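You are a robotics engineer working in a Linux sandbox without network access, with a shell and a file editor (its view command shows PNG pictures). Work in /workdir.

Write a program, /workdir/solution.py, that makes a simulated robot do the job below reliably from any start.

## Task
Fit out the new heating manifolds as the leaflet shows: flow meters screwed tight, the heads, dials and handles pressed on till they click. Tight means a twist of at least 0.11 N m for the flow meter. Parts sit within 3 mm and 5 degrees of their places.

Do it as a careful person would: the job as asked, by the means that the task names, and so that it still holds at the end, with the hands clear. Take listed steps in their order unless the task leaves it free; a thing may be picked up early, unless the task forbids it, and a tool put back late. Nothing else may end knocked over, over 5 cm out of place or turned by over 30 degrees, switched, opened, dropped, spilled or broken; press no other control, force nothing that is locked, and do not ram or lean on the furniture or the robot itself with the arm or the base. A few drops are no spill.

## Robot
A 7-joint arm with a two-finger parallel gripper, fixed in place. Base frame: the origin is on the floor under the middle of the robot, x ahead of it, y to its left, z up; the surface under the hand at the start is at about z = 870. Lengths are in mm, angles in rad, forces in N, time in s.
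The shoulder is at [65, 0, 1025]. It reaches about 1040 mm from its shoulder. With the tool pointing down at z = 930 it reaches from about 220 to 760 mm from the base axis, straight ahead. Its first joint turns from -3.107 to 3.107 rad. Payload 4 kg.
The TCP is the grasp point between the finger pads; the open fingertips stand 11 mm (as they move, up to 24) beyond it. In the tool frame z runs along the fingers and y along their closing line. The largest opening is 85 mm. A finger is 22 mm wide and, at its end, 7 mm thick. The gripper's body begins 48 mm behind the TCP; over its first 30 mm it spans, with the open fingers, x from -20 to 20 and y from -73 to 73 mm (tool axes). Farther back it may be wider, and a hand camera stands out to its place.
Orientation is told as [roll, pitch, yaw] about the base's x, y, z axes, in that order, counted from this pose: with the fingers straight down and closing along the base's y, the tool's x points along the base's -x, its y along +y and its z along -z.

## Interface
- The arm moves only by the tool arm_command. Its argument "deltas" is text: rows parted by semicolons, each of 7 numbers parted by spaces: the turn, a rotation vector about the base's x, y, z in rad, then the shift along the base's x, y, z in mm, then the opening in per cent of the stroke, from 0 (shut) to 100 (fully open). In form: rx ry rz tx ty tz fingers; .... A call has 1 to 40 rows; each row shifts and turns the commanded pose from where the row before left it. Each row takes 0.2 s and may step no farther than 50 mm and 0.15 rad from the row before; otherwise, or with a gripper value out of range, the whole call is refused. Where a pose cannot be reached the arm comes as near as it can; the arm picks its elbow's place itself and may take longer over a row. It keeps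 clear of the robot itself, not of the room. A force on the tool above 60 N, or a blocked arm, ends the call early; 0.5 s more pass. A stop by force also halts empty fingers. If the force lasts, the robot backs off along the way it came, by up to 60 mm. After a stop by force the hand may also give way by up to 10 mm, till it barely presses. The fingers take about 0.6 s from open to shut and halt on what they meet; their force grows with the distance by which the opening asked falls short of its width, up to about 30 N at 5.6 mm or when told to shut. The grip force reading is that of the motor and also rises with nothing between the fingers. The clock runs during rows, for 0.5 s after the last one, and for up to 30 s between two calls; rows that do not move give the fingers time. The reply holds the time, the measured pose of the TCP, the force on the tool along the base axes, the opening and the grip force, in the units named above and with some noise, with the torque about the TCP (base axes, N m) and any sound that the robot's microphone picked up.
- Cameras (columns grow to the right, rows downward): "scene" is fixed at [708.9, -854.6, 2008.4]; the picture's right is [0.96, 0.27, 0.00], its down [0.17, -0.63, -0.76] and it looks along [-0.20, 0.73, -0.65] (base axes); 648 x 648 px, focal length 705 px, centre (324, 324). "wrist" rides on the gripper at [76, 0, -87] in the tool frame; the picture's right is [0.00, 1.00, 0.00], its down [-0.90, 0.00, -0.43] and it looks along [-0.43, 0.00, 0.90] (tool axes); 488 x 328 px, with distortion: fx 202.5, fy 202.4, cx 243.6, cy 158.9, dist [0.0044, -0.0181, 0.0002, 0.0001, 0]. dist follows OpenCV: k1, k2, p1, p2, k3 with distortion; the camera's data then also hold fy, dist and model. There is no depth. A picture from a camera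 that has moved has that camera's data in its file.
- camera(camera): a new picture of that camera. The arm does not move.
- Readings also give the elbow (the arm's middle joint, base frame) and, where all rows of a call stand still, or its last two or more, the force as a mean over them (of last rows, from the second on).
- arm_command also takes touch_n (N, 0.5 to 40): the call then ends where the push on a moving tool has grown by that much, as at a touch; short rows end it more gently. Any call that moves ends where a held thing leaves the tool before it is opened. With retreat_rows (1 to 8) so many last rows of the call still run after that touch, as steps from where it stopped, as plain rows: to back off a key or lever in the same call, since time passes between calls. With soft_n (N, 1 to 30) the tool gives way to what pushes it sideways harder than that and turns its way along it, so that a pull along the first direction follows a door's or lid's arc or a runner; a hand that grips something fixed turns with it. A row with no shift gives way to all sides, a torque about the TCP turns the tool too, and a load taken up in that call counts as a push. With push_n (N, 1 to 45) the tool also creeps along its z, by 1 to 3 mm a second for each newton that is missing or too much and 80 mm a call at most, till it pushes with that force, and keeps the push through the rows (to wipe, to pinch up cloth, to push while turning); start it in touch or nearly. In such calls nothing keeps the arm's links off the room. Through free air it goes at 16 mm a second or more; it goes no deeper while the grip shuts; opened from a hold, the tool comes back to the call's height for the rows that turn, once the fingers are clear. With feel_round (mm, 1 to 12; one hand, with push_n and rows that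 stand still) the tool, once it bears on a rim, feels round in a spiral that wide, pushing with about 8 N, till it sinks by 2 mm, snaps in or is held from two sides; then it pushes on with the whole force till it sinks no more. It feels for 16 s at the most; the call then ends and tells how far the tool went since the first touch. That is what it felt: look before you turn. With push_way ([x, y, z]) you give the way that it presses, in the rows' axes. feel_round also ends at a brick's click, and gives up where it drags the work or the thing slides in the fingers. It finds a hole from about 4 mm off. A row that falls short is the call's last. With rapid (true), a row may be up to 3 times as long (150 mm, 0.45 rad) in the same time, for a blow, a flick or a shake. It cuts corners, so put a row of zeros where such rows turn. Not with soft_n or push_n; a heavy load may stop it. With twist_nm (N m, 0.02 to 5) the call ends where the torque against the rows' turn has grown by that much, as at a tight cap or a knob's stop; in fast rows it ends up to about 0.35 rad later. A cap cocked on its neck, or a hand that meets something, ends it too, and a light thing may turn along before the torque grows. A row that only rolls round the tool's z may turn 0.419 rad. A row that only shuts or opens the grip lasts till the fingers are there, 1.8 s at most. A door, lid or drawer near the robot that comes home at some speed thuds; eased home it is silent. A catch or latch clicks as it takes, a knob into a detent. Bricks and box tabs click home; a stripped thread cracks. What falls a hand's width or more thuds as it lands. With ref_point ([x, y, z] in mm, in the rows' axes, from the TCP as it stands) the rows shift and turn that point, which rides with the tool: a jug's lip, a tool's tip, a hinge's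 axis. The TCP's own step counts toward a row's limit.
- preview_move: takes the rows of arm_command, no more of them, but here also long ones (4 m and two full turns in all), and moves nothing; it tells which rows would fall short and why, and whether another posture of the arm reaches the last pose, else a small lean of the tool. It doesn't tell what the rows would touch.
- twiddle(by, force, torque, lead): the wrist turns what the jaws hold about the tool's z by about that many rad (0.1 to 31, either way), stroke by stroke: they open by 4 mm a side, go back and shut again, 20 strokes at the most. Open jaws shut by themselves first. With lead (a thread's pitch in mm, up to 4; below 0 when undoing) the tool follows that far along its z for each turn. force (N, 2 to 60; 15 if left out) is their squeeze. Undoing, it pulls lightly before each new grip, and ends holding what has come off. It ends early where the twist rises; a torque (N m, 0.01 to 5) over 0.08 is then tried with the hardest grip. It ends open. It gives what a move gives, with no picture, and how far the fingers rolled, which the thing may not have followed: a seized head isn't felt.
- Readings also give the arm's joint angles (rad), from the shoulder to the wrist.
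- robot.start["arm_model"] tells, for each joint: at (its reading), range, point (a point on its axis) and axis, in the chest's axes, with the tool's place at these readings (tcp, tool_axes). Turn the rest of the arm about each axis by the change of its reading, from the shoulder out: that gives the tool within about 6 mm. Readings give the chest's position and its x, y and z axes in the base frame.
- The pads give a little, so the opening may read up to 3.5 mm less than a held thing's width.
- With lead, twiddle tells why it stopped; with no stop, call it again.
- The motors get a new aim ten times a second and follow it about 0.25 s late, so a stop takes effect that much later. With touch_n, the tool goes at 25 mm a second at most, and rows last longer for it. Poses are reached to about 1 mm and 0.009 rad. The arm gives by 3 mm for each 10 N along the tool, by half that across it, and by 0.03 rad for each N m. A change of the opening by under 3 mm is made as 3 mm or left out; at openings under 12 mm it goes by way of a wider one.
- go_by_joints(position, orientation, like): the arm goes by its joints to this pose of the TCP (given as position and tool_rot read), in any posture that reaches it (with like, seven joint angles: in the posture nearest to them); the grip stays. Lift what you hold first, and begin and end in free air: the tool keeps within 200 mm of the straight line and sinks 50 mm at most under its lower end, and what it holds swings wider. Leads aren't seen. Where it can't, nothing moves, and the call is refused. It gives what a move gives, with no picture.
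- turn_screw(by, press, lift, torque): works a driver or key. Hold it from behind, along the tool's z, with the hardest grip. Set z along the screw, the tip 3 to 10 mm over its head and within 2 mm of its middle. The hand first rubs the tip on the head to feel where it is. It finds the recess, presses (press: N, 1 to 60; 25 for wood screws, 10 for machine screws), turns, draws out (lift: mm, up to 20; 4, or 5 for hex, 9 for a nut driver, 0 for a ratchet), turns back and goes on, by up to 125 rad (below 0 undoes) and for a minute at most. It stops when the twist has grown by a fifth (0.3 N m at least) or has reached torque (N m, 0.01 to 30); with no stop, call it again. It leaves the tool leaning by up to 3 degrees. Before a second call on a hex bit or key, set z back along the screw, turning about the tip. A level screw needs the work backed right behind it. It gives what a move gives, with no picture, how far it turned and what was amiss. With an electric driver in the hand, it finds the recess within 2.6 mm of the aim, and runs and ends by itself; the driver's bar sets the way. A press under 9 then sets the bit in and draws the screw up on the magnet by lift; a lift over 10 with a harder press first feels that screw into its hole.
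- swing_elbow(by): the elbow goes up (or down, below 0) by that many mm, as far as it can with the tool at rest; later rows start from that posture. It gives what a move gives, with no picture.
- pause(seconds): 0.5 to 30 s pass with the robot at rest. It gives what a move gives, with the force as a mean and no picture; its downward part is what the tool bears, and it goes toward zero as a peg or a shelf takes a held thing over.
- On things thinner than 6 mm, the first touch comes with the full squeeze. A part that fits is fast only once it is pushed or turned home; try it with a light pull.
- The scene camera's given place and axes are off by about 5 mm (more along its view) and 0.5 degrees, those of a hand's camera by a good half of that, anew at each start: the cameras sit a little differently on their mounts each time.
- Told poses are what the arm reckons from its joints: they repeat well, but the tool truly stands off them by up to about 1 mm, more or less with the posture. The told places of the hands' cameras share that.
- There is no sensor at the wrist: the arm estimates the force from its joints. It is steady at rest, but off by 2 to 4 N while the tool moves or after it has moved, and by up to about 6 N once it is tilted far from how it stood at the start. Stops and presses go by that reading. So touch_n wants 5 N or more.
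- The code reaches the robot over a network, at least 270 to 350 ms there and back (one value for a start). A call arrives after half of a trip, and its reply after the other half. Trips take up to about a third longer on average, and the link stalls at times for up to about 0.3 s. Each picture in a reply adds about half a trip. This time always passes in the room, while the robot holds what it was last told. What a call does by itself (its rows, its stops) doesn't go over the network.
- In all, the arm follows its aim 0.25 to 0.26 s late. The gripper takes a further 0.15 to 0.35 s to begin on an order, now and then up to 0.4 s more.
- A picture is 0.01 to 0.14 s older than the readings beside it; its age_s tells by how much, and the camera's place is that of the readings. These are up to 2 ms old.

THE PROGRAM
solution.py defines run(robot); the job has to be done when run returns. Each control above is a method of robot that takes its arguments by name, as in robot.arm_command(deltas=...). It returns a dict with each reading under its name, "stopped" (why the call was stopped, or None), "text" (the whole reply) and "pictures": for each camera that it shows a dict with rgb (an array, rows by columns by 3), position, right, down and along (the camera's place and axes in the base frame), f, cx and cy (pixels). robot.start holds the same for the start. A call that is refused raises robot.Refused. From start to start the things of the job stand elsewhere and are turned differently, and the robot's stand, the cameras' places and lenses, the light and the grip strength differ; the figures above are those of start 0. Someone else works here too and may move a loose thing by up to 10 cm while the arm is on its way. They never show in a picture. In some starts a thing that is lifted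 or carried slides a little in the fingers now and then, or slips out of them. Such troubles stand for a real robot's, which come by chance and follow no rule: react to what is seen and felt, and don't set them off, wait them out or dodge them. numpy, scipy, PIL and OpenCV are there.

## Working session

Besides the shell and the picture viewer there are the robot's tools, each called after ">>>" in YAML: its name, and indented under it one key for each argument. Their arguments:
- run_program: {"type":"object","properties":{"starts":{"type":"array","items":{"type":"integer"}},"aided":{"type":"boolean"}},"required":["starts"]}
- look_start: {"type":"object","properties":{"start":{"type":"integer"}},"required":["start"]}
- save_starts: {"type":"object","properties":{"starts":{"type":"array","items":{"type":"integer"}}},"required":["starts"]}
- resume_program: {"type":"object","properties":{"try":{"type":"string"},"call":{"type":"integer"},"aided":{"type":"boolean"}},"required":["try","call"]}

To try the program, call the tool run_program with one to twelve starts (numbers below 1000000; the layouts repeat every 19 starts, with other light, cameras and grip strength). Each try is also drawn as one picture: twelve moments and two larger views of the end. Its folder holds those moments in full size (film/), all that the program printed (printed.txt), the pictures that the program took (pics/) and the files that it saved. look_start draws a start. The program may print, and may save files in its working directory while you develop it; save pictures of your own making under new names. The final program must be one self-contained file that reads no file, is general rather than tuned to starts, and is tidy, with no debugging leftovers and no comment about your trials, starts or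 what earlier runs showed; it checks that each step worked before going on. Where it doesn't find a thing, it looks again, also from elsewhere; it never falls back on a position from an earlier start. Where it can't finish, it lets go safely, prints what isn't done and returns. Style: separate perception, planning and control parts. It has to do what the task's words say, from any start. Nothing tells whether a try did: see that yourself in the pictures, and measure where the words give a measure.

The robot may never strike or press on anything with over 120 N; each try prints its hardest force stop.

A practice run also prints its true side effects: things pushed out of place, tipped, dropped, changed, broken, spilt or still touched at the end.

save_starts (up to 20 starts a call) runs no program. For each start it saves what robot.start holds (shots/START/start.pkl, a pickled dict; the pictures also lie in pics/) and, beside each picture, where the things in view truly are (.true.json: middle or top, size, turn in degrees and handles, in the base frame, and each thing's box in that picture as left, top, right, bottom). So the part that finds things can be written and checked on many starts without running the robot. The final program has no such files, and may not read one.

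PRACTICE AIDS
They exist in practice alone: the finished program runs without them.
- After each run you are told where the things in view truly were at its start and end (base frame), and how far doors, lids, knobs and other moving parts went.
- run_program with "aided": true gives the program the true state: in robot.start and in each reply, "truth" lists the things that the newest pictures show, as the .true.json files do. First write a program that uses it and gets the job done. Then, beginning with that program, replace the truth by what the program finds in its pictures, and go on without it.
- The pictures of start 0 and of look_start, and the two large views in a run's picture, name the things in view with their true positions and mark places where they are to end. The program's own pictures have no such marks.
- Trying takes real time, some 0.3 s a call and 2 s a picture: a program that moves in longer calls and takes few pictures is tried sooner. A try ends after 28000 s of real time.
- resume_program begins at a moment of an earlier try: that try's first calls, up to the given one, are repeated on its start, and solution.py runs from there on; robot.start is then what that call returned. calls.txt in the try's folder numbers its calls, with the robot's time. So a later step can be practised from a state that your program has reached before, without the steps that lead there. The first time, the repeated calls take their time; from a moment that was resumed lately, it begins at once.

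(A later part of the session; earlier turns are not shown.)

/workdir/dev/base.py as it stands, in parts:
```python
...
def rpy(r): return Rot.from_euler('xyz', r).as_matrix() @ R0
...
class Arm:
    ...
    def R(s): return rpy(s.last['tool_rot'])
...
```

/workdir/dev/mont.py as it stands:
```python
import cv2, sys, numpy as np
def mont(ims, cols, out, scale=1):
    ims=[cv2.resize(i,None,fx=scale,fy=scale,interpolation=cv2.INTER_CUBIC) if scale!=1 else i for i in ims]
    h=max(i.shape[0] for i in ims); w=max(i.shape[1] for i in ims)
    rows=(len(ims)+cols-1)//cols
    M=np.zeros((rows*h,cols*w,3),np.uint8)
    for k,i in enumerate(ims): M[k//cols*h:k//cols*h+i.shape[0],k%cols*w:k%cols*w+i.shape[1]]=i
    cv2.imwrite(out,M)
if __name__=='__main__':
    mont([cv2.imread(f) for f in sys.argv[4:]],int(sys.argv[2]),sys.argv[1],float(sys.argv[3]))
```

```bash
cd /workdir
cat > dev/col.py <<'EOF'
from v import *
import json
for s in range(19):
    d=pickle.load(open(f'shots/{s}/start.pkl','rb')); out=[]
    for cam in ('scene','wrist'):
        p=d['pictures'][cam]; I=p['rgb'].astype(float)+3
        a=np.log(I[...,0]/I[...,1]); b=np.log(I[...,1]/I[...,2])
        m=(a>.1)&(a<.5)&(b>.15)&(b<.7)&(I[...,0]>60)
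        out+= [np.median(a[m]),np.median(b[m]),np.median(I[m][:,0])]
        T=[t for t in json.load(open(f'shots/{s}/pics/000_{cam}.true.json'))['things'] if 'box' in t and t['name']=='valve head']
        w=[]
        for t in T:
            l,u,r,dn=t['box']; c=(slice((3*u+dn)//4,(u+3*dn)//4),slice((3*l+r)//4,(l+3*r)//4))
            if a[c].size: w.append([np.median(a[c]),np.median(b[c]),np.median(I[c][...,0])])
        out+=list(np.median(w,0)) if w else [0,0,0]
    print(s,' '.join('%6.2f'%x for x in out))
EOF
python3 dev/col.py
```

```text
0   0.17   0.23 135.00   0.04   0.01 154.00   0.12   0.20  86.00  -0.04  -0.02  81.50
1   0.23   0.31 129.00   0.09   0.07 166.50   0.23   0.31 131.00   0.08   0.08 199.50
2   0.16   0.23 125.00   0.01  -0.01 165.75   0.17   0.23 140.00   0.05   0.04 145.50
3   0.26   0.30 115.00   0.11   0.06 164.50   0.17   0.32 130.00   0.04   0.09 156.75
4   0.20   0.30 153.00   0.06   0.05 182.75   0.21   0.29 147.00   0.06   0.05 195.50
5   0.22   0.30 118.00   0.08   0.08 130.00   0.23   0.32 134.00   0.10   0.07 129.50
6   0.23   0.32 130.00   0.09   0.09 172.50   0.18   0.27 154.00   0.00   0.00   0.00
7   0.23   0.33 114.00   0.08   0.09 151.75   0.20   0.32 132.00   0.04   0.03 107.50
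8   0.15   0.24 131.00  -0.00   0.00 184.50   0.14   0.20 129.00  -0.01  -0.03 144.00
9   0.17   0.25 126.00   0.04   0.02 151.00   0.13   0.23 145.00   0.01   0.01  98.00
10   0.12   0.23 128.00  -0.04  -0.01 157.75   0.21   0.28 154.00   0.13   0.14 187.75
11   0.19   0.31 113.00   0.05   0.06 114.50   0.24   0.34 135.00   0.09   0.09 177.25
12   0.21   0.33 141.00   0.08   0.08 184.00   0.21   0.33 150.00   0.19   0.32 162.00
13   0.21   0.28 115.00   0.07   0.05 132.75   0.23   0.33 122.00   0.09   0.08 142.25
14   0.12   0.19 118.00  -0.04  -0.07 174.25   0.19   0.24 167.00   0.04  -0.00 210.00
15   0.20   0.27 137.00   0.07   0.03 158.50   0.23   0.29 156.00   0.11   0.06 180.00
16   0.18   0.28 130.00   0.04   0.04 146.50   0.17   0.22 121.00   0.02  -0.02 146.75
17   0.17   0.26 113.00   0.02   0.02 155.50   0.22   0.30 123.00   0.07   0.04 119.00
18   0.19   0.25 144.00   0.04   0.00 185.25   0.17   0.27 180.00   0.02   0.02 238.00
```

```bash
mkdir -p /workdir/dev/src && cd /workdir && cat > dev/src/a_geometry.py <<'EOF'
"""Fits out a pair of heating manifolds in the order of their leaflet.

Valve inserts and then heads go on the return bar, flow meters on the flow bar,
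and last come the dials and the handles, red for flow and blue for return.
A part that does not lie ready for a grip from above is first stood up on the
bench or in the drilled block. Lengths are in mm, angles in rad, forces in N.

Parts of the program: geometry, models, perception, planning, control, the job.
"""
import itertools
from dataclasses import dataclass, field
from functools import cached_property, lru_cache

import cv2
import numpy as np
from scipy import ndimage
from scipy.optimize import least_squares
from scipy.spatial.transform import Rotation

# =============================================================================
# Geometry
# =============================================================================

X, Y, Z = np.eye(3)


def norm(v):
    return np.linalg.norm(v, axis=-1)


def unit(v):
    return v / np.maximum(norm(v), 1e-9)[..., None]


def wrap(angle):
    return (angle + np.pi) % (2 * np.pi) - np.pi


def circle(count):
    return np.arange(count) * 2 * np.pi / count


def heading(angle):
    """Level unit vectors at these angles from the x axis."""
    return np.stack([np.cos(angle), np.sin(angle), np.zeros_like(angle)], -1)


def pose(position=(0, 0, 0), rotation=np.eye(3)):
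    """A 4 x 4 pose, or a stack of them."""
    position = np.asarray(position, float)
    shape = np.broadcast_shapes(position.shape[:-1], rotation.shape[:-2])
    result = np.zeros(shape + (4, 4))
    result[..., :3, :3], result[..., :3, 3], result[..., 3, 3] = rotation, position, 1
    return result


def rotation_by(vector):
    vector = np.asarray(vector, float)
    return Rotation.from_rotvec(vector.reshape(-1, 3)).as_matrix().reshape(vector.shape + (3,))


def turn(axis, angle):
    """The pose that turns about an axis through the origin."""
    return pose(rotation=rotation_by(np.multiply.outer(angle, axis)))


def frame(z_axis, x_hint):
    """The rotation with this z axis and its x axis nearest to the hint."""
    z_axis = unit(np.asarray(z_axis, float))
    y_axis = unit(np.cross(z_axis, x_hint))
    return np.stack(np.broadcast_arrays(np.cross(y_axis, z_axis), y_axis, z_axis), -1)


def inverse(T):
    back = np.swapaxes(T[..., :3, :3], -1, -2)
    return pose(-(back @ T[..., :3, 3:])[..., 0], back)


def apply(T, points):
    """Points (n x 3, or a single one) moved by a pose or by each pose of a stack."""
    points = np.asarray(points, float)
    if points.ndim == 1:
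        return T[..., :3, :3] @ points + T[..., :3, 3]
    return points @ np.swapaxes(T[..., :3, :3], -1, -2) + T[..., None, :3, 3]


def shifted(T, offset):
    return pose(T[..., :3, 3] + offset, T[..., :3, :3])


def nudged(T, step, pivot=(0, 0, 0)):
    """A pose shifted by step[:3] and turned by step[3:] about its own point `pivot`."""
    rotation = rotation_by(step[..., 3:]) @ T[..., :3, :3]
    return pose(apply(T, pivot) + step[..., :3] - rotation @ np.asarray(pivot, float), rotation)


def turn_between(a, b):
    """The rotation vector, in base axes, that takes pose a to pose b."""
    change = b[..., :3, :3] @ np.swapaxes(a[..., :3, :3], -1, -2)
    return Rotation.from_matrix(change.reshape(-1, 3, 3)).as_rotvec().reshape(change.shape[:-1])


def angle_between(a, b):
    return np.arccos(np.clip(np.sum(unit(a) * unit(b), -1), -1, 1))


@dataclass(frozen=True, eq=False)
class Solid:
    """A box, or a cylinder along its own z axis."""
    pose: np.ndarray
    half: np.ndarray
    round: bool = False
    colour: str = ''

    def moved(self, T):
        return Solid(T @ self.pose, self.half, self.round, self.colour)

    def local(self, points):
        return (points - self.pose[:3, 3]) @ self.pose[:3, :3]

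    def distance(self, points):
        """Signed distance of points from the surface."""
        p = np.abs(self.local(points))
        if self.round:
            gaps = [np.hypot(p[..., 0], p[..., 1]) - self.half[0], p[..., 2] - self.half[2]]
        else:
            gaps = [p[..., i] - self.half[i] for i in range(3)]
        outside = np.sqrt(sum(np.maximum(gap, 0) ** 2 for gap in gaps))
        return outside + np.minimum(np.maximum.reduce(gaps), 0)

    def hides(self, eye, points, slack=0.5):
        """Whether the solid, shrunk by the slack, lies between the eye and each point."""
        half = np.maximum(self.half - slack, 0.1)
        start = self.local(eye)
        ray = self.local(points) - start + 1e-9
        low, high = (-half - start) / ray, (half - start) / ray
        enter, leave = np.minimum(low, high), np.maximum(low, high)
        enter, leave = np.maximum(enter.max(-1), 0), np.minimum(leave.min(-1), 1)
        if not self.round:
            return enter < leave
        flat = ray[..., :2]
        nearest = np.clip(-(flat @ start[:2]) / np.sum(flat ** 2, -1), enter, leave)
        return (enter < leave) & (norm(start[:2] + flat * nearest[..., None]) < half[0])

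    def outline(self):
        """Points whose convex hull is the solid."""
        if self.round:
            rim = heading(circle(24)) * self.half[0]
            points = np.vstack([rim - Z * self.half[2], rim + Z * self.half[2]])
        else:
            points = np.array(list(itertools.product((-1, 1), repeat=3))) * self.half
        return apply(self.pose, points)

    def skin(self, spacing):
        """Points all over the surface, edges included."""
        def steps(half):
            return np.linspace(-half, half, int(np.ceil(2 * half / spacing)) + 1)

        if self.round:
            radius, length = self.half[0], self.half[2]
            rim = heading(circle(max(8, int(2 * np.pi * radius / spacing)))) * radius
            disc = np.array([[x, y, 0] for x in steps(radius) for y in steps(radius)] + [[0, 0, 0]])
            disc = disc[norm(disc) < radius - 1]
            points = np.vstack([rim + Z * z for z in steps(length)]
                               + [disc + Z * length, disc - Z * length])
        else:
            points = np.array(list(itertools.product(*map(steps, self.half))))
            points = points[np.isclose(np.abs(points), self.half).any(1)]
        return apply(self.pose, points)


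def box(x, y, z, colour=''):
    """A box between the limits given for each axis."""
    limits = np.array([x, y, z], float)
    return Solid(pose(limits.mean(1)), np.abs(limits[:, 1] - limits[:, 0]) / 2, False, colour)


def rod(start, end, diameter, colour=''):
    start, end = np.array(start, float), np.array(end, float)
    axes = frame(end - start, Y if abs(unit(end - start)[0]) > 0.9 else X)
    half = np.array([diameter, diameter, norm(end - start)]) / 2
    return Solid(pose((start + end) / 2, axes), half, True, colour)


def post(diameter, bottom, top, colour='', at=(0, 0)):
    return rod((*at, bottom), (*at, top), diameter, colour)


def moved(solids, T):
    return [solid.moved(T) for solid in solids]


def clearance(solids, points, reach=60.0):
    """Distance of each point from the nearest solid, up to `reach`."""
    flat = points.reshape(-1, 3)
    result = np.full(len(flat), reach)
    if len(flat):
        low, high = flat.min(0) - reach, flat.max(0) + reach
        x, y, z = flat.T.copy()
        for solid in solids:
            centre, span = solid.pose[:3, 3], np.abs(solid.pose[:3, :3]) @ solid.half
            if np.any(centre + span < low) or np.any(centre - span > high):
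                continue
            near = np.flatnonzero((z < centre[2] + span[2] + reach)
                                  & (np.abs(x - centre[0]) < span[0] + reach)
                                  & (np.abs(y - centre[1]) < span[1] + reach))
            result[near] = np.minimum(result[near], solid.distance(flat[near]))
    return result.reshape(points.shape[:-1])


def hidden(solids, eye, points, slack=0.5):
    """Which points cannot be seen from the eye."""
    result = np.zeros(points.shape[:-1], bool)
    if points.size:
        flat = points.reshape(-1, 3)
        middle = flat.mean(0)
        spread = norm(flat - middle).max()
        sight = np.linspace(middle, eye, 24)
        slop = spread + norm(eye - middle) / 46
        for solid in solids:
            if solid.distance(sight).min() < slop:
                result |= solid.hides(eye, points, slack)
    return result
EOF
python3 - <<'EOF'
import sys; sys.path.insert(0,'/workdir/dev')
from v import *
for s in (0,1,5,10,14,18):
    d=pickle.load(open(f'/workdir/shots/{s}/start.pkl','rb')); m=d['arm_model']; p=d['pictures']['wrist']
    C=np.array(d['chest axes']).T; R=C@np.array(m['tool_axes']).T; t=C@m['tcp']+d['chest position']
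    print(s,(R.T@(p['position']-t)).round(2),(R.T@p['along']).round(4),(R.T@p['right']).round(4),p['dist'],p['cx'],p['cy'],p['fy'],d['chest position'],m['point'][0],m['point'][1])
EOF
```

```text
0 [ 75.82  -0.31 -87.19] [-4.305e-01 -5.000e-04  9.026e-01] [4.e-04 1.e+00 7.e-04] [ 0.0044 -0.0181  0.0002  0.0001  0.    ] 243.6 158.9 202.4 [-0.1, 0.1, 1024.9] [60.0, 0.0, -128.4] [65.4, 0.3, 0.0]
1 [ 76.03  -0.71 -87.38] [-0.429   0.0017  0.9033] [ 0.0011  1.     -0.0014] [ 0.0044 -0.0181  0.0002  0.0001  0.    ] 243.6 158.9 202.4 [0.1, 0.1, 1024.7] [60.0, 0.0, -128.4] [65.0, 1.9, 0.0]
5 [ 77.09   0.12 -87.11] [-4.297e-01 -1.000e-04  9.029e-01] [6.e-04 1.e+00 5.e-04] [ 0.0044 -0.0181  0.0002  0.0001  0.    ] 243.6 158.9 202.4 [-0.0, 0.1, 1024.9] [60.0, 0.0, -128.4] [64.6, -2.7, 0.0]
10 [ 76.94  -0.23 -87.34] [-4.296e-01  7.000e-04  9.030e-01] [-1.e-04  1.e+00 -9.e-04] [ 0.0044 -0.0181  0.0002  0.0001  0.    ] 243.6 158.9 202.4 [0.1, 0.1, 1024.7] [60.0, 0.0, -128.4] [57.4, -4.7, 0.0]
14 [ 76.2    0.64 -87.3 ] [-4.317e-01 -2.000e-04  9.020e-01] [2.e-04 1.e+00 2.e-04] [ 0.0044 -0.0181  0.0002  0.0001  0.    ] 243.6 158.9 202.4 [-0.0, -0.0, 1024.6] [60.0, 0.0, -128.4] [62.8, -4.6, 0.0]
18 [ 76.91  -0.29 -87.35] [-4.300e-01  2.000e-04  9.029e-01] [1.2e-03 1.0e+00 3.0e-04] [ 0.0044 -0.0181  0.0002  0.0001  0.    ] 243.6 158.9 202.4 [0.0, 0.1, 1024.7] [60.0, 0.0, -128.4] [60.3, -5.4, 0.0]
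```

```bash
cd /workdir && python3 - <<'EOF'
import sys; sys.path.insert(0,'/workdir/dev')
from v import *
for run in ('005_start1','007_start1','006_start10'):
    L=pickle.load(open(f'runs/{run}/log.pkl','rb')); A=[]
    for t,r in L:
        if 'wrist' not in r['pictures']: continue
        p=r['pictures']['wrist']; a=r['arm']; R=rpy(a['tool_rot'])
        A.append(np.r_[R.T@(p['position']-a['position']),R.T@p['along'],(R.T@p['right'])[[0,2]]])
    A=np.array(A); print(np.median(A,0).round(4),'\n  ',(1.48*np.median(abs(A-np.median(A,0)),0)).round(4))
for s in range(0,19,3):
    d=pickle.load(open(f'shots/{s}/start.pkl','rb')); p=d['pictures']['wrist']; R=rpy(d['tool_rot'])
    print((R.T@(p['position']-d['position'])).round(2),(R.T@p['along']).round(4), np.array(d['arm_model']['tcp'])+d['chest position']-d['position'])
EOF
```

```text
[ 7.68913e+01  2.68900e-01 -8.71698e+01 -4.31600e-01 -1.00000e-04
  9.02100e-01  8.00000e-04  4.00000e-04] 
   [3.792e-01 6.048e-01 4.085e-01 1.000e-03 1.600e-03 5.000e-04 8.000e-04
 1.300e-03]
[ 7.67575e+01  2.78800e-01 -8.72113e+01 -4.31300e-01 -3.00000e-04
  9.02200e-01  8.00000e-04  7.00000e-04] 
   [2.327e-01 5.908e-01 2.631e-01 1.100e-03 1.500e-03 4.000e-04 9.000e-04
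 1.600e-03]
[ 7.66339e+01  9.15000e-02 -8.72229e+01 -4.31300e-01  1.00000e-04
  9.02200e-01 -7.00000e-04 -5.00000e-04] 
   [0.0509 0.0394 0.0494 0.     0.     0.     0.0001 0.0001]
[ 75.93  -0.23 -87.25] [-0.4298 -0.0014  0.903 ] [-0.1  0.   0. ]
[ 75.87   0.52 -86.95] [-0.4291 -0.0013  0.9032] [ 0.1  0.  -0.1]
[ 75.7  -0.4 -87.3] [-4.293e-01  7.000e-04  9.031e-01] [-1.00000000e-01 -3.00000000e-01 -2.27373675e-13]
[ 77.07  -0.35 -87.35] [-4.297e-01  5.000e-04  9.029e-01] [-0.1  0.1  0. ]
[ 75.7  -0.  -87.1] [-4.313e-01  5.000e-04  9.022e-01] [ 0.   0.2 -0.2]
[ 76.83  -0.18 -87.35] [-4.293e-01  6.000e-04  9.031e-01] [0.  0.3 0.1]
[ 77.1   0.1 -87.3] [-4.305e-01 -1.000e-04  9.026e-01] [-0.2  0.5  0. ]
```

```bash
cd /workdir && cat > dev/src/b_models.py <<'EOF'


# =============================================================================
# Models
# =============================================================================

# --- The manifolds. Their frame lies on the bench midway between the dial
# --- pockets; x points from the flow bar to the return bar, y to the ball valves.

BAR = 42.0
FLOW_PORTS = [np.array([-BAR, -58.0 - 50 * i, 76.0]) for i in range(4)]
RETURN_PORTS = [np.array([BAR, -83.0 - 50 * i, 74.0]) for i in range(4)]
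POCKETS = {'red': np.array([-BAR, 0.0, 76.0]), 'blue': np.array([BAR, 0.0, 76.0])}
SPINDLES = {'red': np.array([-BAR, 65.0, 76.0]), 'blue': np.array([BAR, 65.0, 76.0])}
PLATE = box((-86, 86), (-305, 106), (0, 12), 'dark')


def manifold_solids():
    solids = [PLATE, box((-62, 62), (-42, -17), (12, 22)), box((-62, 62), (-265, -240), (12, 22))]
    for x in (-BAR, BAR):
        solids += [box((x - 16, x + 16), (-271, 26), (22, 54), 'steel'),
                   rod((x, -285, 38), (x, -271, 38), 31, 'brass'),
                   rod((x, 26, 38), (x, 41, 38), 35, 'brass'),
                   rod((x, 41, 38), (x, 89, 38), 30, 'brass'),
                   rod((x, 89, 38), (x, 103, 38), 35, 'brass'),
                   post(18, 54, 76, 'brass', (x, 0)),
                   post(20, 50, 66, 'brass', (x, 65)),
                   box((x - 3, x + 3), (60, 70), (66, 76), 'steel')]
    for x, y, top in FLOW_PORTS + RETURN_PORTS:
        solids += [post(28, 54, top, 'brass', (x, y)),
                   rod((x - 41, y, 38), (x - 25, y, 38), 21, 'brass'),
                   rod((x - 25, y, 38), (x - 16, y, 38), 26, 'brass')]
    return solids + [post(34, 54, 62, 'steel', port[:2]) for port in RETURN_PORTS]


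MANIFOLD = manifold_solids()

# --- The drilled block. Its frame lies on the bench under the first row of holes.

BLOCK = box((-83, 83), (-22, 156), (0, 26), 'wood')
WIDE_HOLES = [np.array([x, y, 26.0]) for y in (0, 60) for x in (-69, -23, 23, 69)]
NARROW_HOLES = [np.array([x, 130, 26.0]) for x in (-45, 45)]
WIDE_BORE, NARROW_BORE = 16.6, 8.6

# --- The bench. Its frame lies on the front edge, with x across the top.

BENCH_LEVEL = 870.0
KNOB_LINE = 374.0

# --- The hand, in the tool frame.

STROKE = 85.0
PAD_WIDTH, PAD_LENGTH = 22.0, 37.5
CAMERA_MOUNT = pose((76.7, 0.1, -87.2), frame((-0.4314, 0, 0.9022), Y))


def fingertip(opening):
    """How far the fingertips stand beyond the TCP at this opening."""
    return np.sqrt(57.5 ** 2 - (opening / 2 - 5.7) ** 2) - 33.0


def link(a, b, width, depth):
    """A bar of the finger linkage between two joints given as (y, z)."""
    a, b = np.array([0, *a], float), np.array([0, *b], float)
    half = np.array([depth, width, norm(b - a) + 0.7 * width]) / 2
    return Solid(pose((a + b) / 2, frame(b - a, X)), half)


def finger_solids(opening):
    """Pads first, then what carries them."""
    face, tip = opening / 2, fingertip(opening)
    knuckle = (62.0, -70 - 0.22 * opening)
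    pad = [box((-11, 11), (face, face + 7.5), (tip - PAD_LENGTH, tip)),
           box((-7.5, 7.5), (face + 7.5, face + 13), (tip - PAD_LENGTH, tip - 6))]
    linkage = [box((-14, 14), (face + 1, face + 15), (tip - 51, tip - PAD_LENGTH)),
               link((face + 8, tip - 46), (face + 25.7, tip - 52), 13, 28),
               link((face + 25.7, tip - 51), knuckle, 14, 28),
               link((13, -77.5), (face + 7.5, tip - 45), 12, 39)]
    other = turn(Z, np.pi)
    return pad + moved(pad, other), linkage + moved(linkage, other)


HAND_BODY = [box((-16, 16), (-19, 19), (-70, -50)),
             box((-20, 20), (-62, 62), (-100, -66)),
             post(77, -250, -103),
             box((-57, -33), (-18, 18), (-123, -85)),
             Solid(CAMERA_MOUNT @ pose((0, 0, -12)), np.array([16.0, 14, 13])),
             link((0, 0), (0, 38), 12, 10).moved(pose((34, 0, -124), frame((0.91, 0, 0.42), Y))),
             box((30, 79), (-52, 52), (-177, -146))]


def hand_solids(opening):
    pads, linkage = finger_solids(opening)
    return pads + linkage + HAND_BODY


@lru_cache(maxsize=None)
def hand_points(opening, coarse=False):
    """Points on the hand, for an opening in whole mm."""
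    pads, linkage = finger_solids(opening)
    spacings = (12, 25, 30) if coarse else (4, 7.5, 14)
    return np.vstack([solid.skin(spacing) for solids, spacing
                      in zip((pads, linkage, HAND_BODY), spacings) for solid in solids])
EOF
cat > dev/src/c_view.py <<'EOF'


# =============================================================================
# Perception: pictures
# =============================================================================

def ramp(value, low, high):
    return np.clip((value - low) / (high - low), 0, 1)


class View:
    """A picture with its camera. `opening` is given for the hand's camera."""

    def __init__(self, picture, opening=None, correction=np.eye(4)):
        self.rgb = np.asarray(picture['rgb'])
        axes = np.array([picture['right'], picture['down'], picture['along']], float).T
        self.told = pose(picture['position'], Rotation.from_matrix(axes).as_matrix())
        self.focal = np.array([picture['f'], picture.get('fy', picture['f'])])
        self.centre = np.array([picture['cx'], picture['cy']])
        self.distortion = np.array(picture.get('dist', np.zeros(5)), float)
        self.opening = opening
        self.correct(correction)

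    def correct(self, correction):
        """Allow for the way in which the camera really sits on its mount."""
        self.pose = self.told @ correction
        self.eye = self.pose[:3, 3]
        self.tool = self.told @ inverse(CAMERA_MOUNT)
        self.__dict__.pop('open_sight', None)

    def bend(self, flat):
        k1, k2, p1, p2, k3 = self.distortion
        x, y = flat[..., 0], flat[..., 1]
        r = np.minimum(x * x + y * y, 2.5)
        gain = 1 + r * (k1 + r * (k2 + r * k3))
        return np.stack([x * gain + 2 * p1 * x * y + p2 * (r + 2 * x * x),
                         y * gain + p1 * (r + 2 * y * y) + 2 * p2 * x * y], -1)

    def project(self, points, camera=None):
        camera = self.pose if camera is None else camera
        local = (points - camera[:3, 3]) @ camera[:3, :3]
        flat = local[..., :2] / np.maximum(local[..., 2:], 1.0)
        return self.bend(np.clip(flat, -4, 4)) * self.focal + self.centre

    def rays(self, pixels):
        seen = (np.asarray(pixels, float) - self.centre) / self.focal
        flat = seen.copy()
        for _ in range(5):
            flat += seen - self.bend(flat)
        return unit(np.concatenate([flat, np.ones_like(flat[..., :1])], -1) @ self.pose[:3, :3].T)

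    def on_level(self, pixels, level):
        rays = self.rays(pixels)
        return self.eye + rays * ((level - self.eye[2]) / np.minimum(rays[..., 2:], -1e-3))

    def scale(self, points):
        """Pixels per mm at these points."""
        return self.focal[0] / np.maximum((points - self.eye) @ self.pose[:3, 2], 1.0)

    @staticmethod
    def read(image, pixels):
        """Interpolated values of an image; zero outside of it."""
        flat = pixels.reshape(-1, 2).astype(np.float32)
        padded = np.pad(flat, ((0, -len(flat) % 512 if len(flat) else 512), (0, 0)))
        values = cv2.remap(image, padded.reshape(-1, 512, 2), None, cv2.INTER_LINEAR)
        values = values.reshape((-1,) + image.shape[2:])[:len(flat)]
        return values.reshape(pixels.shape[:-1] + image.shape[2:])

    def paint(self, solids, grow=0):
        """A mask of the pixels that these solids cover."""
        mask = np.zeros(self.rgb.shape[:2], np.uint8)
        for solid in solids:
            points = solid.outline()
            if np.all((points - self.eye) @ self.pose[:3, 2] > 5):
                hull = cv2.convexHull(np.round(self.project(points) * 8).astype(np.int32))
                cv2.fillConvexPoly(mask, hull, 1, shift=3)
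        if grow:
            mask = cv2.dilate(mask, np.ones((2 * grow + 1,) * 2, np.uint8))
        return mask > 0

    @cached_property
    def open_sight(self):
        """One where the hand leaves the view free."""
        sight = np.zeros(self.rgb.shape[:2], np.float32)
        sight[2:-2, 2:-2] = 1
        if self.opening is not None:
            pads, linkage = finger_solids(self.opening)
            sight[self.paint(moved(pads + linkage + HAND_BODY[:2], self.tool), 3)] = 0
        return sight

    @cached_property
    def smooth(self):
        return cv2.GaussianBlur(self.rgb.astype(np.float32), (0, 0), 0.6)

    @cached_property
    def tints(self):
        """Redness, yellowness and brightness as log ratios, counted from those of the wood."""
        red, green, blue = np.log(self.smooth + 4).transpose(2, 0, 1)
        tints = np.stack([red - green, green - blue, red])
        wood = (np.abs(tints[0] - 0.28) < 0.2) & (np.abs(tints[1] - 0.38) < 0.22) & (red > 4)
        usual = np.median(tints[:, wood], 1) if wood.mean() > 0.03 else np.array([0.2, 0.3, 4.9])
        return tints - usual.astype(np.float32)[:, None, None]

    @cached_property
    def colours(self):
        """For each material, how much each pixel looks like it (0 to 1)."""
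        red, yellow, light = self.tints
        return {'red': ramp(red - 0.5 * yellow, 0.3, 0.65),
                'blue': ramp(-red - yellow, 0.8, 1.15),
                'white': ramp(-yellow - 0.5 * red, 0.08, 0.2) * ramp(-red - yellow, 0.85, 0.6)
                * ramp(light, -1.2, -0.7) * ramp(red, 0.2, 0.05),
                'brass': ramp(yellow, 0.12, 0.4) * ramp(red - 0.5 * yellow, 0.45, 0.2),
                'dark': ramp(light, -0.5, -1.0) * ramp(yellow, 0.0, -0.15),
                'wood': ramp(np.abs(yellow), 0.2, 0.1) * ramp(np.abs(red), 0.18, 0.1)}
EOF
cat > dev/src/d_site.py <<'EOF'


# =============================================================================
# Perception: the manifolds, the block and the bench
# =============================================================================

def manifold_landmarks():
    """Layers of (colour, height, spots): each spot is (x, y, weight) in the manifold frame."""
    brass = [(x, y, 1) for x, y, _ in FLOW_PORTS + RETURN_PORTS]
    brass += [(x, y - 25, -0.5) for x, y, _ in FLOW_PORTS + RETURN_PORTS]
    valves = [(x, y, 1) for x in (-BAR, BAR) for y in (35, 55, 75, 95, -278)]
    valves += [(x - 30, y, 0.7) for x, y, _ in FLOW_PORTS]
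    valves += [(x, y, -0.7) for x in (-90, 0, 90) for y in (35, 65, 95)]
    valves += [(x, y, -0.7) for x in (-BAR, BAR) for y in (-30, 125, -305)]
    plate = [(x, y, 0.3) for x in (-75, 0, 75) for y in range(-290, 100, 25)]
    plate += [(x, y, -0.3) for x in (-110, 115) for y in range(-290, 100, 25)]
    plate += [(x, y, -0.3) for x in range(-75, 76, 25) for y in (-325, 125)]
    return [('brass', 70, brass), ('brass', 42, valves), ('dark', 12, plate)]


def search_layers(views, layers, middle, span, yaws, cell):
    """Slides a flat pattern over the bench. Returns (score, pose) for each yaw, best first."""
    offsets = np.arange(-span, span + 1, cell)
    grid = np.stack(np.meshgrid(offsets + middle[0], offsets + middle[1]), -1)
    maps = []
    for colour, height, _ in layers:
        points = np.dstack([grid, np.full(grid.shape[:2], BENCH_LEVEL + height)])
        total, count = 0, 0.3
        for view in views:
            pixels = view.project(points)
            sight = view.read(view.open_sight, pixels)
            total, count = total + sight * view.read(view.colours[colour], pixels), count + sight
        maps.append(cv2.GaussianBlur((total / count).astype(np.float32), (0, 0), 1.3))
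    results = []
    for yaw in yaws:
        score = np.zeros_like(maps[0])
        spin = turn(Z, yaw)[:2, :2]
        for image, (_, _, spots) in zip(maps, layers):
            for x, y, weight in spots:
                shift = np.c_[np.eye(2), -np.round(spin @ (x, y) / cell)]
                score += weight * cv2.warpAffine(image, shift, image.shape, flags=cv2.INTER_NEAREST)
        best = np.unravel_index(score.argmax(), score.shape)
        results.append((score[best], pose((*grid[best], BENCH_LEVEL)) @ turn(Z, yaw)))
    return sorted(results, key=lambda result: -result[0])


def spot_manifold(views):
    """Rough poses of the manifolds anywhere within reach, the likeliest first."""
    found = search_layers(views, manifold_landmarks(), (100, 0), 900, circle(90), 6)
    kept = []
    for score, T in found:
        if all(norm(T[:3, 3] - other[:3, 3]) > 60 or T[:3, 0] @ other[:3, 0] < 0.9
               for _, other in kept):
            kept.append((score, T))
    return kept[:4]
EOF
cat > dev/build.py <<'EOF'
import glob,sys
def source(upto='z'):
    return ''.join(open(f).read() for f in sorted(glob.glob('/workdir/dev/src/*.py')) if f.split('/')[-1][0]<=upto)
if __name__=='__main__':
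    s=source()
    open('/workdir/dev/sol.py','w').write(s)
    for extra in sys.argv[1:]: s+='\n\n'+open(extra).read()
    open('/workdir/solution.py','w').write(s)
EOF
python3 dev/build.py; cat > dev/t1.py <<'EOF'
from sol import *
import pickle,time
from mont import mont
ims=[]
for s in range(19):
    d=pickle.load(open(f'shots/{s}/start.pkl','rb')); v=View(d['pictures']['scene'])
    t=time.time(); r=spot_manifold([v]); T=r[0][1]
    print(s,[round(float(x[0]),1) for x in r],T[:2,3],np.degrees(np.arctan2(T[1,0],T[0,0])).round(),round(time.time()-t,1))
    im=np.ascontiguousarray(v.rgb[...,::-1]); u=v.project(apply(T,np.array(FLOW_PORTS+RETURN_PORTS+list(SPINDLES.values()))))
    for p in u: cv2.circle(im,tuple(p.astype(int)),2,(0,255,0),-1)
    c=u.mean(0).astype(int); ims.append(im[c[1]-100:c[1]+100,c[0]-100:c[0]+100])
mont(ims,7,'dev/a.png')
EOF
python3 dev/t1.py
```

```text
0 [12.9, 9.4, 9.0, 8.2] [262. 276.] 44.0 1.7
1 [12.0, 8.6, 7.7, 6.4] [556. -18.] 0.0 1.6
2 [14.6, 9.5, 6.9, 6.6] [376.  72.] 0.0 1.6
3 [14.6, 10.3, 5.6, 5.6] [430.  72.] 0.0 1.6
4 [11.9, 11.1, 8.8, 8.2] [478.  84.] 0.0 1.6
5 [13.7, 9.1, 6.9, 6.2] [490. 186.] 0.0 1.7
6 [10.7, 7.0, 5.4, 4.7] [ 394. -288.] -44.0 1.7
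7 [12.9, 9.0, 8.1, 6.9] [304. 384.] 44.0 1.6
8 [14.6, 9.4, 7.4, 6.0] [490.  84.] 0.0 1.6
9 [9.9, 6.5, 5.8, 5.5] [448.  78.] 0.0 1.6
10 [14.0, 9.8, 6.9, 6.3] [376. 174.] 0.0 1.6
11 [14.3, 7.8, 7.0, 6.4] [448. 174.] 0.0 1.6
12 [12.2, 8.7, 8.3, 7.4] [478. 156.] 0.0 1.7
13 [14.4, 9.9, 7.0, 6.6] [382.  18.] 0.0 1.7
14 [14.8, 9.4, 8.0, 6.9] [436. 168.] 0.0 1.7
15 [13.8, 8.1, 6.8, 6.3] [484.  72.] 0.0 1.7
16 [14.1, 7.4, 7.3, 7.1] [436. 126.] 0.0 1.8
17 [13.3, 9.2, 7.3, 7.1] [478. -18.] 0.0 1.8
18 [12.1, 10.1, 9.6, 9.0] [388.  42.] 0.0 1.8
```

View /workdir/dev/a.png

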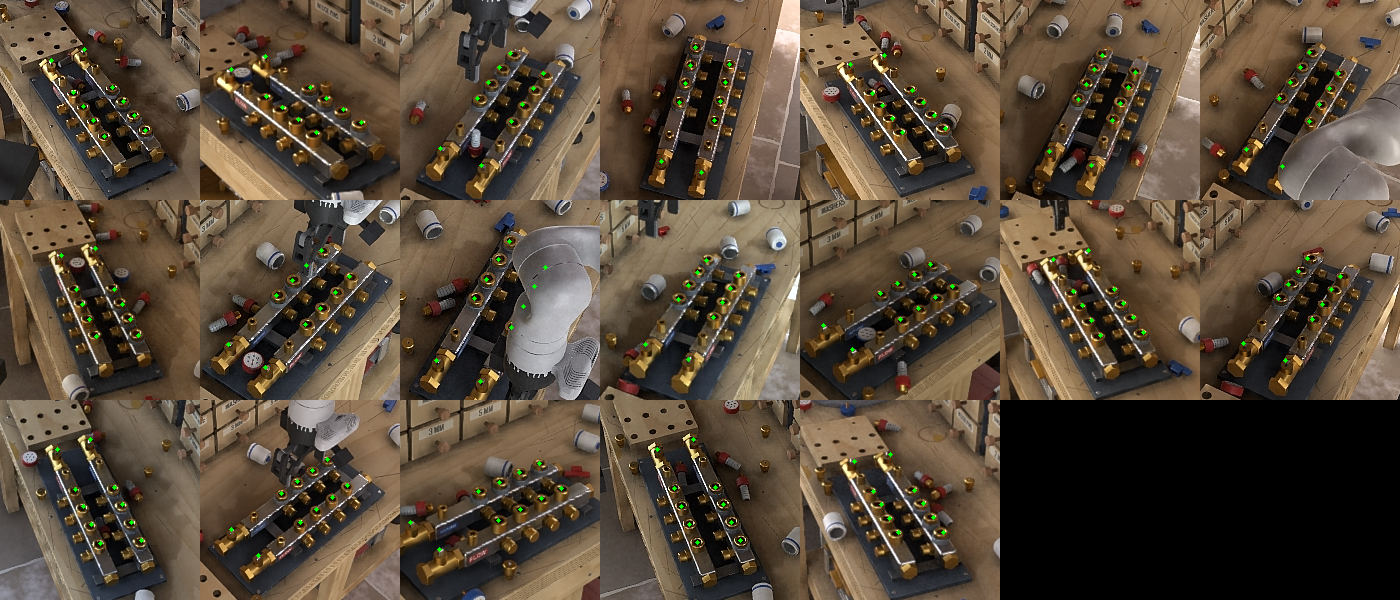

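```bash
cd /workdir && cat > dev/src/g_motion.py <<'EOF'


# =============================================================================
# Planning: postures, routes and points of view
# =============================================================================

class Kinematics:
    """The arm's geometry, as told at the start."""

    SWIVELS = np.array([0, 0.2, -0.2, 0.45, -0.45, 0.75, -0.75])

    def __init__(self, start):
        model = start['arm_model']
        chest = pose(start['chest position'], np.array(start['chest axes']).T)
        self.at = np.array(model['at'])
        self.points = apply(chest, model['point'])
        self.axes = unit(np.array(model['axis']) @ chest[:3, :3].T)
        tool_axes = Rotation.from_matrix(np.array(model['tool_axes']).T).as_matrix()
        self.tool = chest @ pose(model['tcp'], tool_axes)
        self.low, self.high = np.array(model['range']).T + [[0.07], [-0.07]]
        self.low[3], self.low[5] = 0.2, 0.2
        self.shoulder = np.array([*self.points[0, :2], self.points[1, 2]])
        chain = np.vstack([self.points[[1, 3, 5]], self.tool[:3, 3]])
        self.upper, self.fore, self.hand = norm(np.diff(chain, axis=0))
        self.column = post(130, 600, self.shoulder[2] + 70, at=self.shoulder[:2])

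    def forward(self, joints):
        """The tool's pose, and a point on each joint's axis with that axis."""
        T = np.eye(4)
        points, axes = [], []
        for i, (point, axis) in enumerate(zip(self.points, self.axes)):
            spin = rotation_by(np.multiply.outer(joints[..., i] - self.at[i], axis))
            T = T @ pose(point - spin @ point, spin)
            points.append(apply(T, point))
            axes.append(T[..., :3, :3] @ axis)
        return T @ self.tool, np.stack(points, -2), np.stack(axes, -2)

    def guesses(self, tools):
        """Nearly right postures for each pose, one for each swivel of the elbow."""
        tools = tools[..., None, :, :]
        reach = tools[..., :3, 3] - self.hand * tools[..., :3, 2] - self.shoulder
        length, along = norm(reach)[..., None], unit(reach)
        above = unit(Z - along * along[..., 2:])
        cosine = np.clip((self.upper ** 2 + length ** 2 - self.fore ** 2)
                         / (2 * self.upper * length), -1, 1)
        swivel = self.SWIVELS[:, None]
        upper = cosine * along + np.sqrt(1 - cosine ** 2) * (
            np.cos(swivel) * above + np.sin(swivel) * np.cross(along, above))
        sign = np.where(np.sum(upper[..., :2] * along[..., :2], -1) < 0, -1, 1)
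        q1 = np.arctan2(sign * upper[..., 1], sign * upper[..., 0])
        q2 = sign * np.arccos(np.clip(upper[..., 2], -1, 1))
        axes = (turn(Z, q1) @ turn(Y, q2))[..., :3, :3]
        fore = np.einsum('...ji,...j->...i', axes, unit(reach - self.upper * upper))
        q3, q4 = -np.arctan2(fore[..., 1], fore[..., 0]), np.arccos(np.clip(fore[..., 2], -1, 1))
        axes = axes @ (turn(Z, -q3) @ turn(Y, q4))[..., :3, :3]
        rest = np.swapaxes(axes, -1, -2) @ tools[..., :3, :3] * (-1, -1, 1)
        return np.stack([q1, q2, q3, q4, -np.arctan2(rest[..., 1, 2], rest[..., 0, 2]),
                         np.arccos(np.clip(rest[..., 2, 2], -1, 1)),
                         -np.arctan2(rest[..., 2, 1], -rest[..., 2, 0])], -1)

    def strain(self, joints):
        """How awkward a posture is; infinite beyond the limits."""
        room = np.minimum(joints - self.low, self.high - joints)
        cost = np.sum(np.maximum(0.3 - room, 0), -1) * 3
        cost = cost + 0.6 * np.abs(joints[..., 2]) + 0.15 * np.abs(joints[..., 4])
        return np.where((room.min(-1) < 0) | (np.abs(joints[..., 2]) > 1.5), np.inf, cost)

    def ease(self, tools):
        """The least strain with which each pose is reached."""
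        return self.strain(self.guesses(tools)).min(-1)

    def solve(self, tools, joints):
        """Exact postures near the given ones; not a number where there is none."""
        joints = joints.copy()
        weights = np.array([1, 1, 0.3, 1, 1, 1, 1])
        for _ in range(12):
            now, points, axes = self.forward(joints)
            error = np.concatenate([(tools - now)[..., :3, 3] / 300, turn_between(now, tools)], -1)
            if np.abs(error).max() < 2e-4:
                break
            swings = np.cross(axes, now[..., None, :3, 3] - points) / 300
            jacobian = np.concatenate([swings, axes], -1) * weights[:, None]
            square = np.swapaxes(jacobian, -1, -2) @ jacobian + 2e-4 * np.eye(6)
            step = (jacobian @ np.linalg.solve(square, error[..., None]))[..., 0] * weights
            joints += np.clip(step, -0.3, 0.3)
        return np.where(np.abs(error).max(-1, keepdims=True) < 1e-3, joints, np.nan)

    def follow(self, tools, near=None):
        """Postures with one swivel for a short run of poses, or None."""
        options = self.guesses(tools)
        cost = self.strain(options).max(0) + 2 * np.abs(np.diff(options, axis=0)).sum(0).max(-1)
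        if near is not None:
            cost = cost + 0.1 * np.abs(options[0] - near).max(-1)
        for choice in np.argsort(cost)[:3]:
            if np.isfinite(cost[choice]):
                joints = self.solve(tools, options[:, choice])
                if np.all(np.isfinite(self.strain(joints))) \
                        and np.abs(joints - joints[0]).max() < 1.5:
                    return joints
        return None

    def limbs(self, joints):
        """Centres of balls of about 55 mm radius that cover the arm."""
        tool, points, _ = self.forward(joints)
        elbow, wrist = points[..., 3, :], points[..., 5, :]
        runs = [np.linspace(points[..., 1, :], elbow, 6)[2:], np.linspace(elbow, wrist, 7)[1:],
                [apply(tool, (0, 0, -260))]]
        return np.moveaxis(np.concatenate(runs), 0, -2)


class Router:
    """Finds ways through the free air above the work."""

    MARGIN = 18.0

    def __init__(self, kinematics, site):
        self.kinematics, self.site = kinematics, site
        self.random = np.random.default_rng(0)

    def room(self, joints, points):
        """Clearance of the arm, and of these points that ride with the tool."""
        tool = self.kinematics.forward(joints)[0]
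        limbs = clearance(self.site.furniture(), self.kinematics.limbs(joints), 120.0) - 55
        return np.minimum(self.headroom(tool, points), limbs.min(-1))

    def headroom(self, tools, points):
        solids = self.site.skyline() + [self.kinematics.column]
        return clearance(solids, apply(tools, points), 30.0).min(-1)

    def route(self, start, goal, points):
        """Postures between which the joints may turn evenly, or None."""
        ends = self.room(np.array([start, goal]), points)

        def free(a, b):
            path = np.linspace(a, b, int(np.abs(b - a).max() / 0.05) + 2)
            slack = np.minimum(ends[0] - 3 + 60 * np.abs(path - start).max(1),
                               ends[1] - 3 + 60 * np.abs(path - goal).max(1))
            return np.all(self.room(path, points) >= np.minimum(self.MARGIN, slack))

        if free(start, goal):
            return [goal]
        count = 240
        spread = np.outer(np.linspace(0.1, 1, count), (0.3, 0.6, 0.3, 0.7, 0.8, 0.7, 1))
        vias = start + np.outer(self.random.uniform(0, 1, count), goal - start)
        vias += spread * self.random.normal(size=(count, 7))
        vias = np.clip(vias, self.kinematics.low, self.kinematics.high)
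        vias = vias[self.room(vias, points) > self.MARGIN + 5]
        places = self.kinematics.forward(np.vstack([start, goal, vias]))[0][:, :3, 3]
        cost = norm(vias - start) + norm(vias - goal)
        cost += (norm(places[2:] - places[0]) + norm(places[2:] - places[1])) / 150
        cost += np.maximum(-apply(inverse(self.site.bench), places[2:])[:, 0], 0) / 30
        firsts, lasts = [], []
        for via in vias[np.argsort(cost)[:60]]:
            there, onward = free(start, via), free(via, goal)
            if there and onward:
                return [via, goal]
            firsts += [via] * bool(there)
            lasts += [via] * bool(onward)
        for first, last in itertools.product(firsts[:8], lasts[:8]):
            if free(first, last):
                return [first, last, goal]
        return None

    def outlooks(self, target, distance, joints, points, side=Z, upward=None, blockers=()):
        """Postures from which the hand's camera sees the target, the best first.

        `side` is where the camera had best stand as seen from the target, and
        `upward` the way in which the top of the picture had best point.
        """
        sides = np.vstack([Z] + [Z * np.cos(lean) + heading(circle(12)) * np.sin(lean)
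                                 for lean in (0.22, 0.45, 0.7, 0.95)])
        around = target + np.vstack([heading(circle(6)) * 12, Z * 5])
        shut = np.array([hidden(blockers, target + distance * s, around).mean() for s in sides])
        cameras, costs = [], []
        for further, aim in itertools.product((1, 1.25, 1.6), (0, 0.25, 0.5, -0.3)):
            base = pose(target + sides * distance * further, frame(-sides, X + 0.01 * Y))
            cameras.append(base[:, None] @ turn(Z, circle(16)) @ turn(X, -aim))
            cost = 2.5 * angle_between(sides, side) + 6 * shut + 3 * (further - 1)
            costs.append(np.repeat(cost + 0.5 * abs(aim - 0.15), 16))
        cameras, cost = np.reshape(cameras, (-1, 4, 4)), np.concatenate(costs)
        if upward is not None:
            cost += angle_between(-cameras[:, :3, 1], upward)
        tools = cameras @ inverse(CAMERA_MOUNT)
        options = self.kinematics.guesses(tools)
        efforts = 0.5 * self.kinematics.strain(options) + 0.25 * np.abs(options - joints).max(-1)
        cost += efforts.min(1)
        order = np.argsort(cost)[:np.isfinite(cost).sum()]
        for batch in np.array_split(order, len(order) // 40 + 1):
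            batch = batch[self.headroom(tools[batch], points) > self.MARGIN]
            for index in batch:
                posture = self.kinematics.solve(tools[index], options[index, efforts[index].argmin()])
                if np.isfinite(self.kinematics.strain(posture) + posture.sum()) \
                        and self.room(posture, points) > self.MARGIN:
                    yield posture
EOF
cat > dev/src/j_arm.py <<'EOF'


# =============================================================================
# Control: the arm
# =============================================================================

class Trouble(Exception):
    """A step did not work out; the job may go on in another way."""


FINGERS_DOWN = np.diag([-1.0, 1.0, -1.0])


class Arm:
    """The robot's controls, with its latest readings."""

    def __init__(self, robot):
        self.robot = robot
        self.reading = robot.start
        self.asked = STROKE
        self.correction = np.eye(4)

    @property
    def tool(self):
        axes = Rotation.from_euler('xyz', self.reading['tool_rot']).as_matrix() @ FINGERS_DOWN
        return pose(self.reading['position'], axes)

    @property
    def joints(self):
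        return np.array(self.reading['joint angles'], float)

    @property
    def opening(self):
        return float(np.clip(self.reading['grip_width'], 0, STROKE))

    @property
    def force(self):
        return np.array(self.reading.get('mean force', self.reading['ft_force']), float)

    @property
    def stopped(self):
        return self.reading['stopped']

    @property
    def heard(self):
        return str(self.reading.get('heard') or '')

    def send(self, control, **arguments):
        try:
            self.reading = getattr(self.robot, control)(**arguments)
        except self.robot.Refused as refusal:
            raise Trouble(f'{control} was refused: {refusal}') from refusal

    def rows(self, steps, **options):
        """Runs rows of (turn, shift) with the opening last asked."""
        text = ';'.join(' '.join(f'{value:.5f}' for value in (*step, self.asked / STROKE * 100))
                        for step in steps)
        self.send('arm_command', deltas=text, **options)

    def glide(self, goal, step=30.0, rest=0, **options):
        """Takes the tool straight to a pose."""
        change = np.r_[turn_between(self.tool, goal), (goal - self.tool)[:3, 3]]
        count = np.ceil(max(norm(change[:3]) / 0.1, norm(change[3:]) / step, 1))
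        count = int(min(count, 40 - rest))
        self.rows([change / count] * count + [np.zeros(6)] * rest, **options)

    def shift(self, offset, step=30.0, rest=0, **options):
        self.glide(shifted(self.tool, offset), step, rest, **options)

    def hold(self, count, **options):
        self.rows([np.zeros(6)] * count, **options)

    def set_opening(self, opening):
        self.asked = float(np.clip(opening, 0, STROKE))
        self.hold(2)

    def swing(self, tool, joints):
        """Takes the arm by its joints to a posture, in which the tool has this pose."""
        angles = Rotation.from_matrix(tool[:3, :3] @ FINGERS_DOWN).as_euler('xyz')
        self.send('go_by_joints', position=tool[:3, 3].tolist(), orientation=angles.tolist(),
                  like=joints.tolist())

    def look(self):
        picture = self.robot.camera(camera='wrist')['pictures']['wrist']
        return View(picture, self.opening, self.correction)

    def look_from_afar(self):
        return View(self.robot.camera(camera='scene')['pictures']['scene'])
EOF
cat > dev/collect.py <<'EOF'
import pickle
class Site:
    def furniture(self):
        return moved([box((0, 900), (-2000, 2000), (-60, 0)), box((KNOB_LINE - 25, 900), (-2000, 2000), (0, 900))], self.bench)
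    def skyline(self):
        return self.furniture() + moved([box((-30, 900), (-2000, 2000), (0, 70))], self.bench) + moved([box((-90, 90), (-310, 110), (0, 90))], self.manifold)
class Rec:
    def __init__(s, robot):
        s.r = robot; s.start = robot.start; s.Refused = robot.Refused; s.log = [('start', {}, robot.start)]
    def __getattr__(s, name):
        def f(**kw):
            try: r = getattr(s.r, name)(**kw)
            except s.Refused as e:
                s.log.append((name, kw, 'refused ' + str(e))); raise
            s.log.append((name, kw, r)); return r
        return f
def run(robot):
    robot = Rec(robot)
    arm = Arm(robot); kin = Kinematics(robot.start); site = Site()
    found = spot_manifold([View(robot.start['pictures']['scene'])])
    site.manifold = [T for _, T in found if T[:3, 0] @ unit(T[:3, 3] - kin.shoulder) > 0][0]
    site.bench = site.manifold @ pose((-130, 0, 0))
    router = Router(kin, site); pts = hand_points(85, True); M = site.manifold
    plan = [((0, -100, 40), 300, Z, X), ((0, -170, 60), 190, Z, -Y), ((0, -110, 60), 200, Z + 0.6 * X, Y), ((0, 20, 50), 190, Z, X), ((0, 210, 20), 210, Z + 0.5 * X, -Y), ((0, 230, 20), 220, Z, Y),
            ((40, 450, 0), 290, Z, Y), ((130, 270, 0), 290, Z, Y), ((130, 60, 0), 290, Z, -Y), ((130, -150, 0), 290, Z, -Y), ((40, -360, 0), 290, Z, -Y), ((40, -560, 0), 290, Z, -Y)]
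    for target, d, side, up in plan:
        for q in router.outlooks(apply(M, target), d, arm.joints, pts, M[:3, :3] @ side, M[:3, :3] @ up):
            route = router.route(arm.joints, q, pts)
            if route: break
        for goal in route:
            start = arm.joints; n = int(np.abs(goal - start).max() / 1.2) + 1
            for w in np.linspace(start, goal, n + 1)[1:]:
                try: arm.swing(kin.forward(w)[0], w)
                except Trouble as e: print(e, start, w)
                if np.abs(arm.joints - w).max() > 0.25 or arm.stopped: print('off', w.round(2), arm.joints, arm.stopped)
        arm.look()
    pickle.dump(robot.log, open('log.pkl', 'wb'))
EOF
python3 dev/build.py dev/collect.py
```

```text
(no output)
```

>>> run_program:
  starts: [0]

```text
start 0: the program ran to its end; ended at 85 s after 34 calls; force stops 0; side effects: none; picture: runs/009_start0/film.png
truly, at the start (base frame, mm): valve insert middle [292.0, 478.0, 888.0], turned 49.0 degrees; valve insert middle [146.0, 354.0, 888.0], turned -173.0 degrees; valve insert middle [-51.0, 535.0, 888.0], turned -155.0 degrees; valve insert middle [-30.0, 510.0, 881.0], turned 36.0 degrees; flow meter middle [238.0, 302.0, 895.0], turned 149.0 degrees; valve head middle [629.0, -11.0, 890.0], turned 9.0 degrees; flow meter middle [190.0, 396.0, 883.0], turned 149.0 degrees; valve head middle [600.0, 171.0, 890.0], turned 51.0 degrees; flow meter middle [226.0, 505.0, 883.0], turned 142.0 degrees; valve head middle [680.0, 77.0, 890.0], turned 174.0 degrees; flow meter middle [332.0, 425.0, 883.0], turned 19.0 degrees; valve head middle [511.0, 326.0, 890.0], turned -133.0 degrees; dial thermometer middle [11.0, 589.0, 886.0], turned -47.0 degrees; wing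 handle middle [703.0, -171.0, 878.0], turned 109.0 degrees; dial thermometer middle [102.0, 582.0, 886.0], turned -70.0 degrees; wing handle middle [786.0, 69.0, 878.0], turned -126.0 degrees
truly, at the end (base frame, mm): valve insert middle [292.0, 478.0, 888.0], turned 49.0 degrees; flow meter middle [238.0, 302.0, 895.0], turned 149.0 degrees; valve head middle [629.0, -11.0, 890.0], turned 9.0 degrees; flow meter middle [190.0, 396.0, 883.0], turned 149.0 degrees; valve head middle [600.0, 171.0, 890.0], turned 51.0 degrees; flow meter middle [226.0, 505.0, 883.0], turned 142.0 degrees; valve head middle [680.0, 77.0, 890.0], turned 174.0 degrees; flow meter middle [332.0, 425.0, 883.0], turned 19.0 degrees; valve head middle [511.0, 326.0, 890.0], turned -133.0 degrees; dial thermometer middle [11.0, 589.0, 886.0], turned -47.0 degrees; wing handle middle [703.0, -171.0, 878.0], turned 109.0 degrees; dial thermometer middle [102.0, 582.0, 886.0], turned -70.0 degrees; wing handle middle [786.0, 69.0, 878.0], turned -126.0 degrees; stop ends drawer middle [938.0, 117.0, 1063.0], slid to 0.0 (shut 0.0, open 160.0); connectors drawer middle [938.0, 117.0, 981.0], slid to 0.0 (shut 0.0, open 160.0); elbows drawer middle [938.0, 117.0, 1145.0], slid to 0.0 (shut 0.0, open 160.0)
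truly, parts that move: washers drawer slides from 0 (shut) to 160 (open) mm: 0 at the start, 0 to 0 on the way, 0 at the end; blocks drawer slides from 0 (shut) to 160 (open) mm: 0 at the start, 0 to 0 on the way, 0 at the end; coach screws drawer slides from 0 (shut) to 160 (open) mm: 0 at the start, 0 to 0 on the way, 0 at the end; brass bars drawer slides from 0 (shut) to 160 (open) mm: 0 at the start, 0 to 0 on the way, 0 at the end; mending drawer slides from 0 (shut) to 160 (open) mm: 0 at the start, 0 to 0 on the way, 0 at the end; stop ends drawer slides from 0 (shut) to 160 (open) mm: 0 at the start, 0 to 0 on the way, 0 at the end; connectors drawer slides from 0 (shut) to 160 (open) mm: 0 at the start, 0 to 0 on the way, 0 at the end; elbows drawer slides from 0 (shut) to 160 (open) mm: 0 at the start, 0 to 0 on the way, 0 at the end
```

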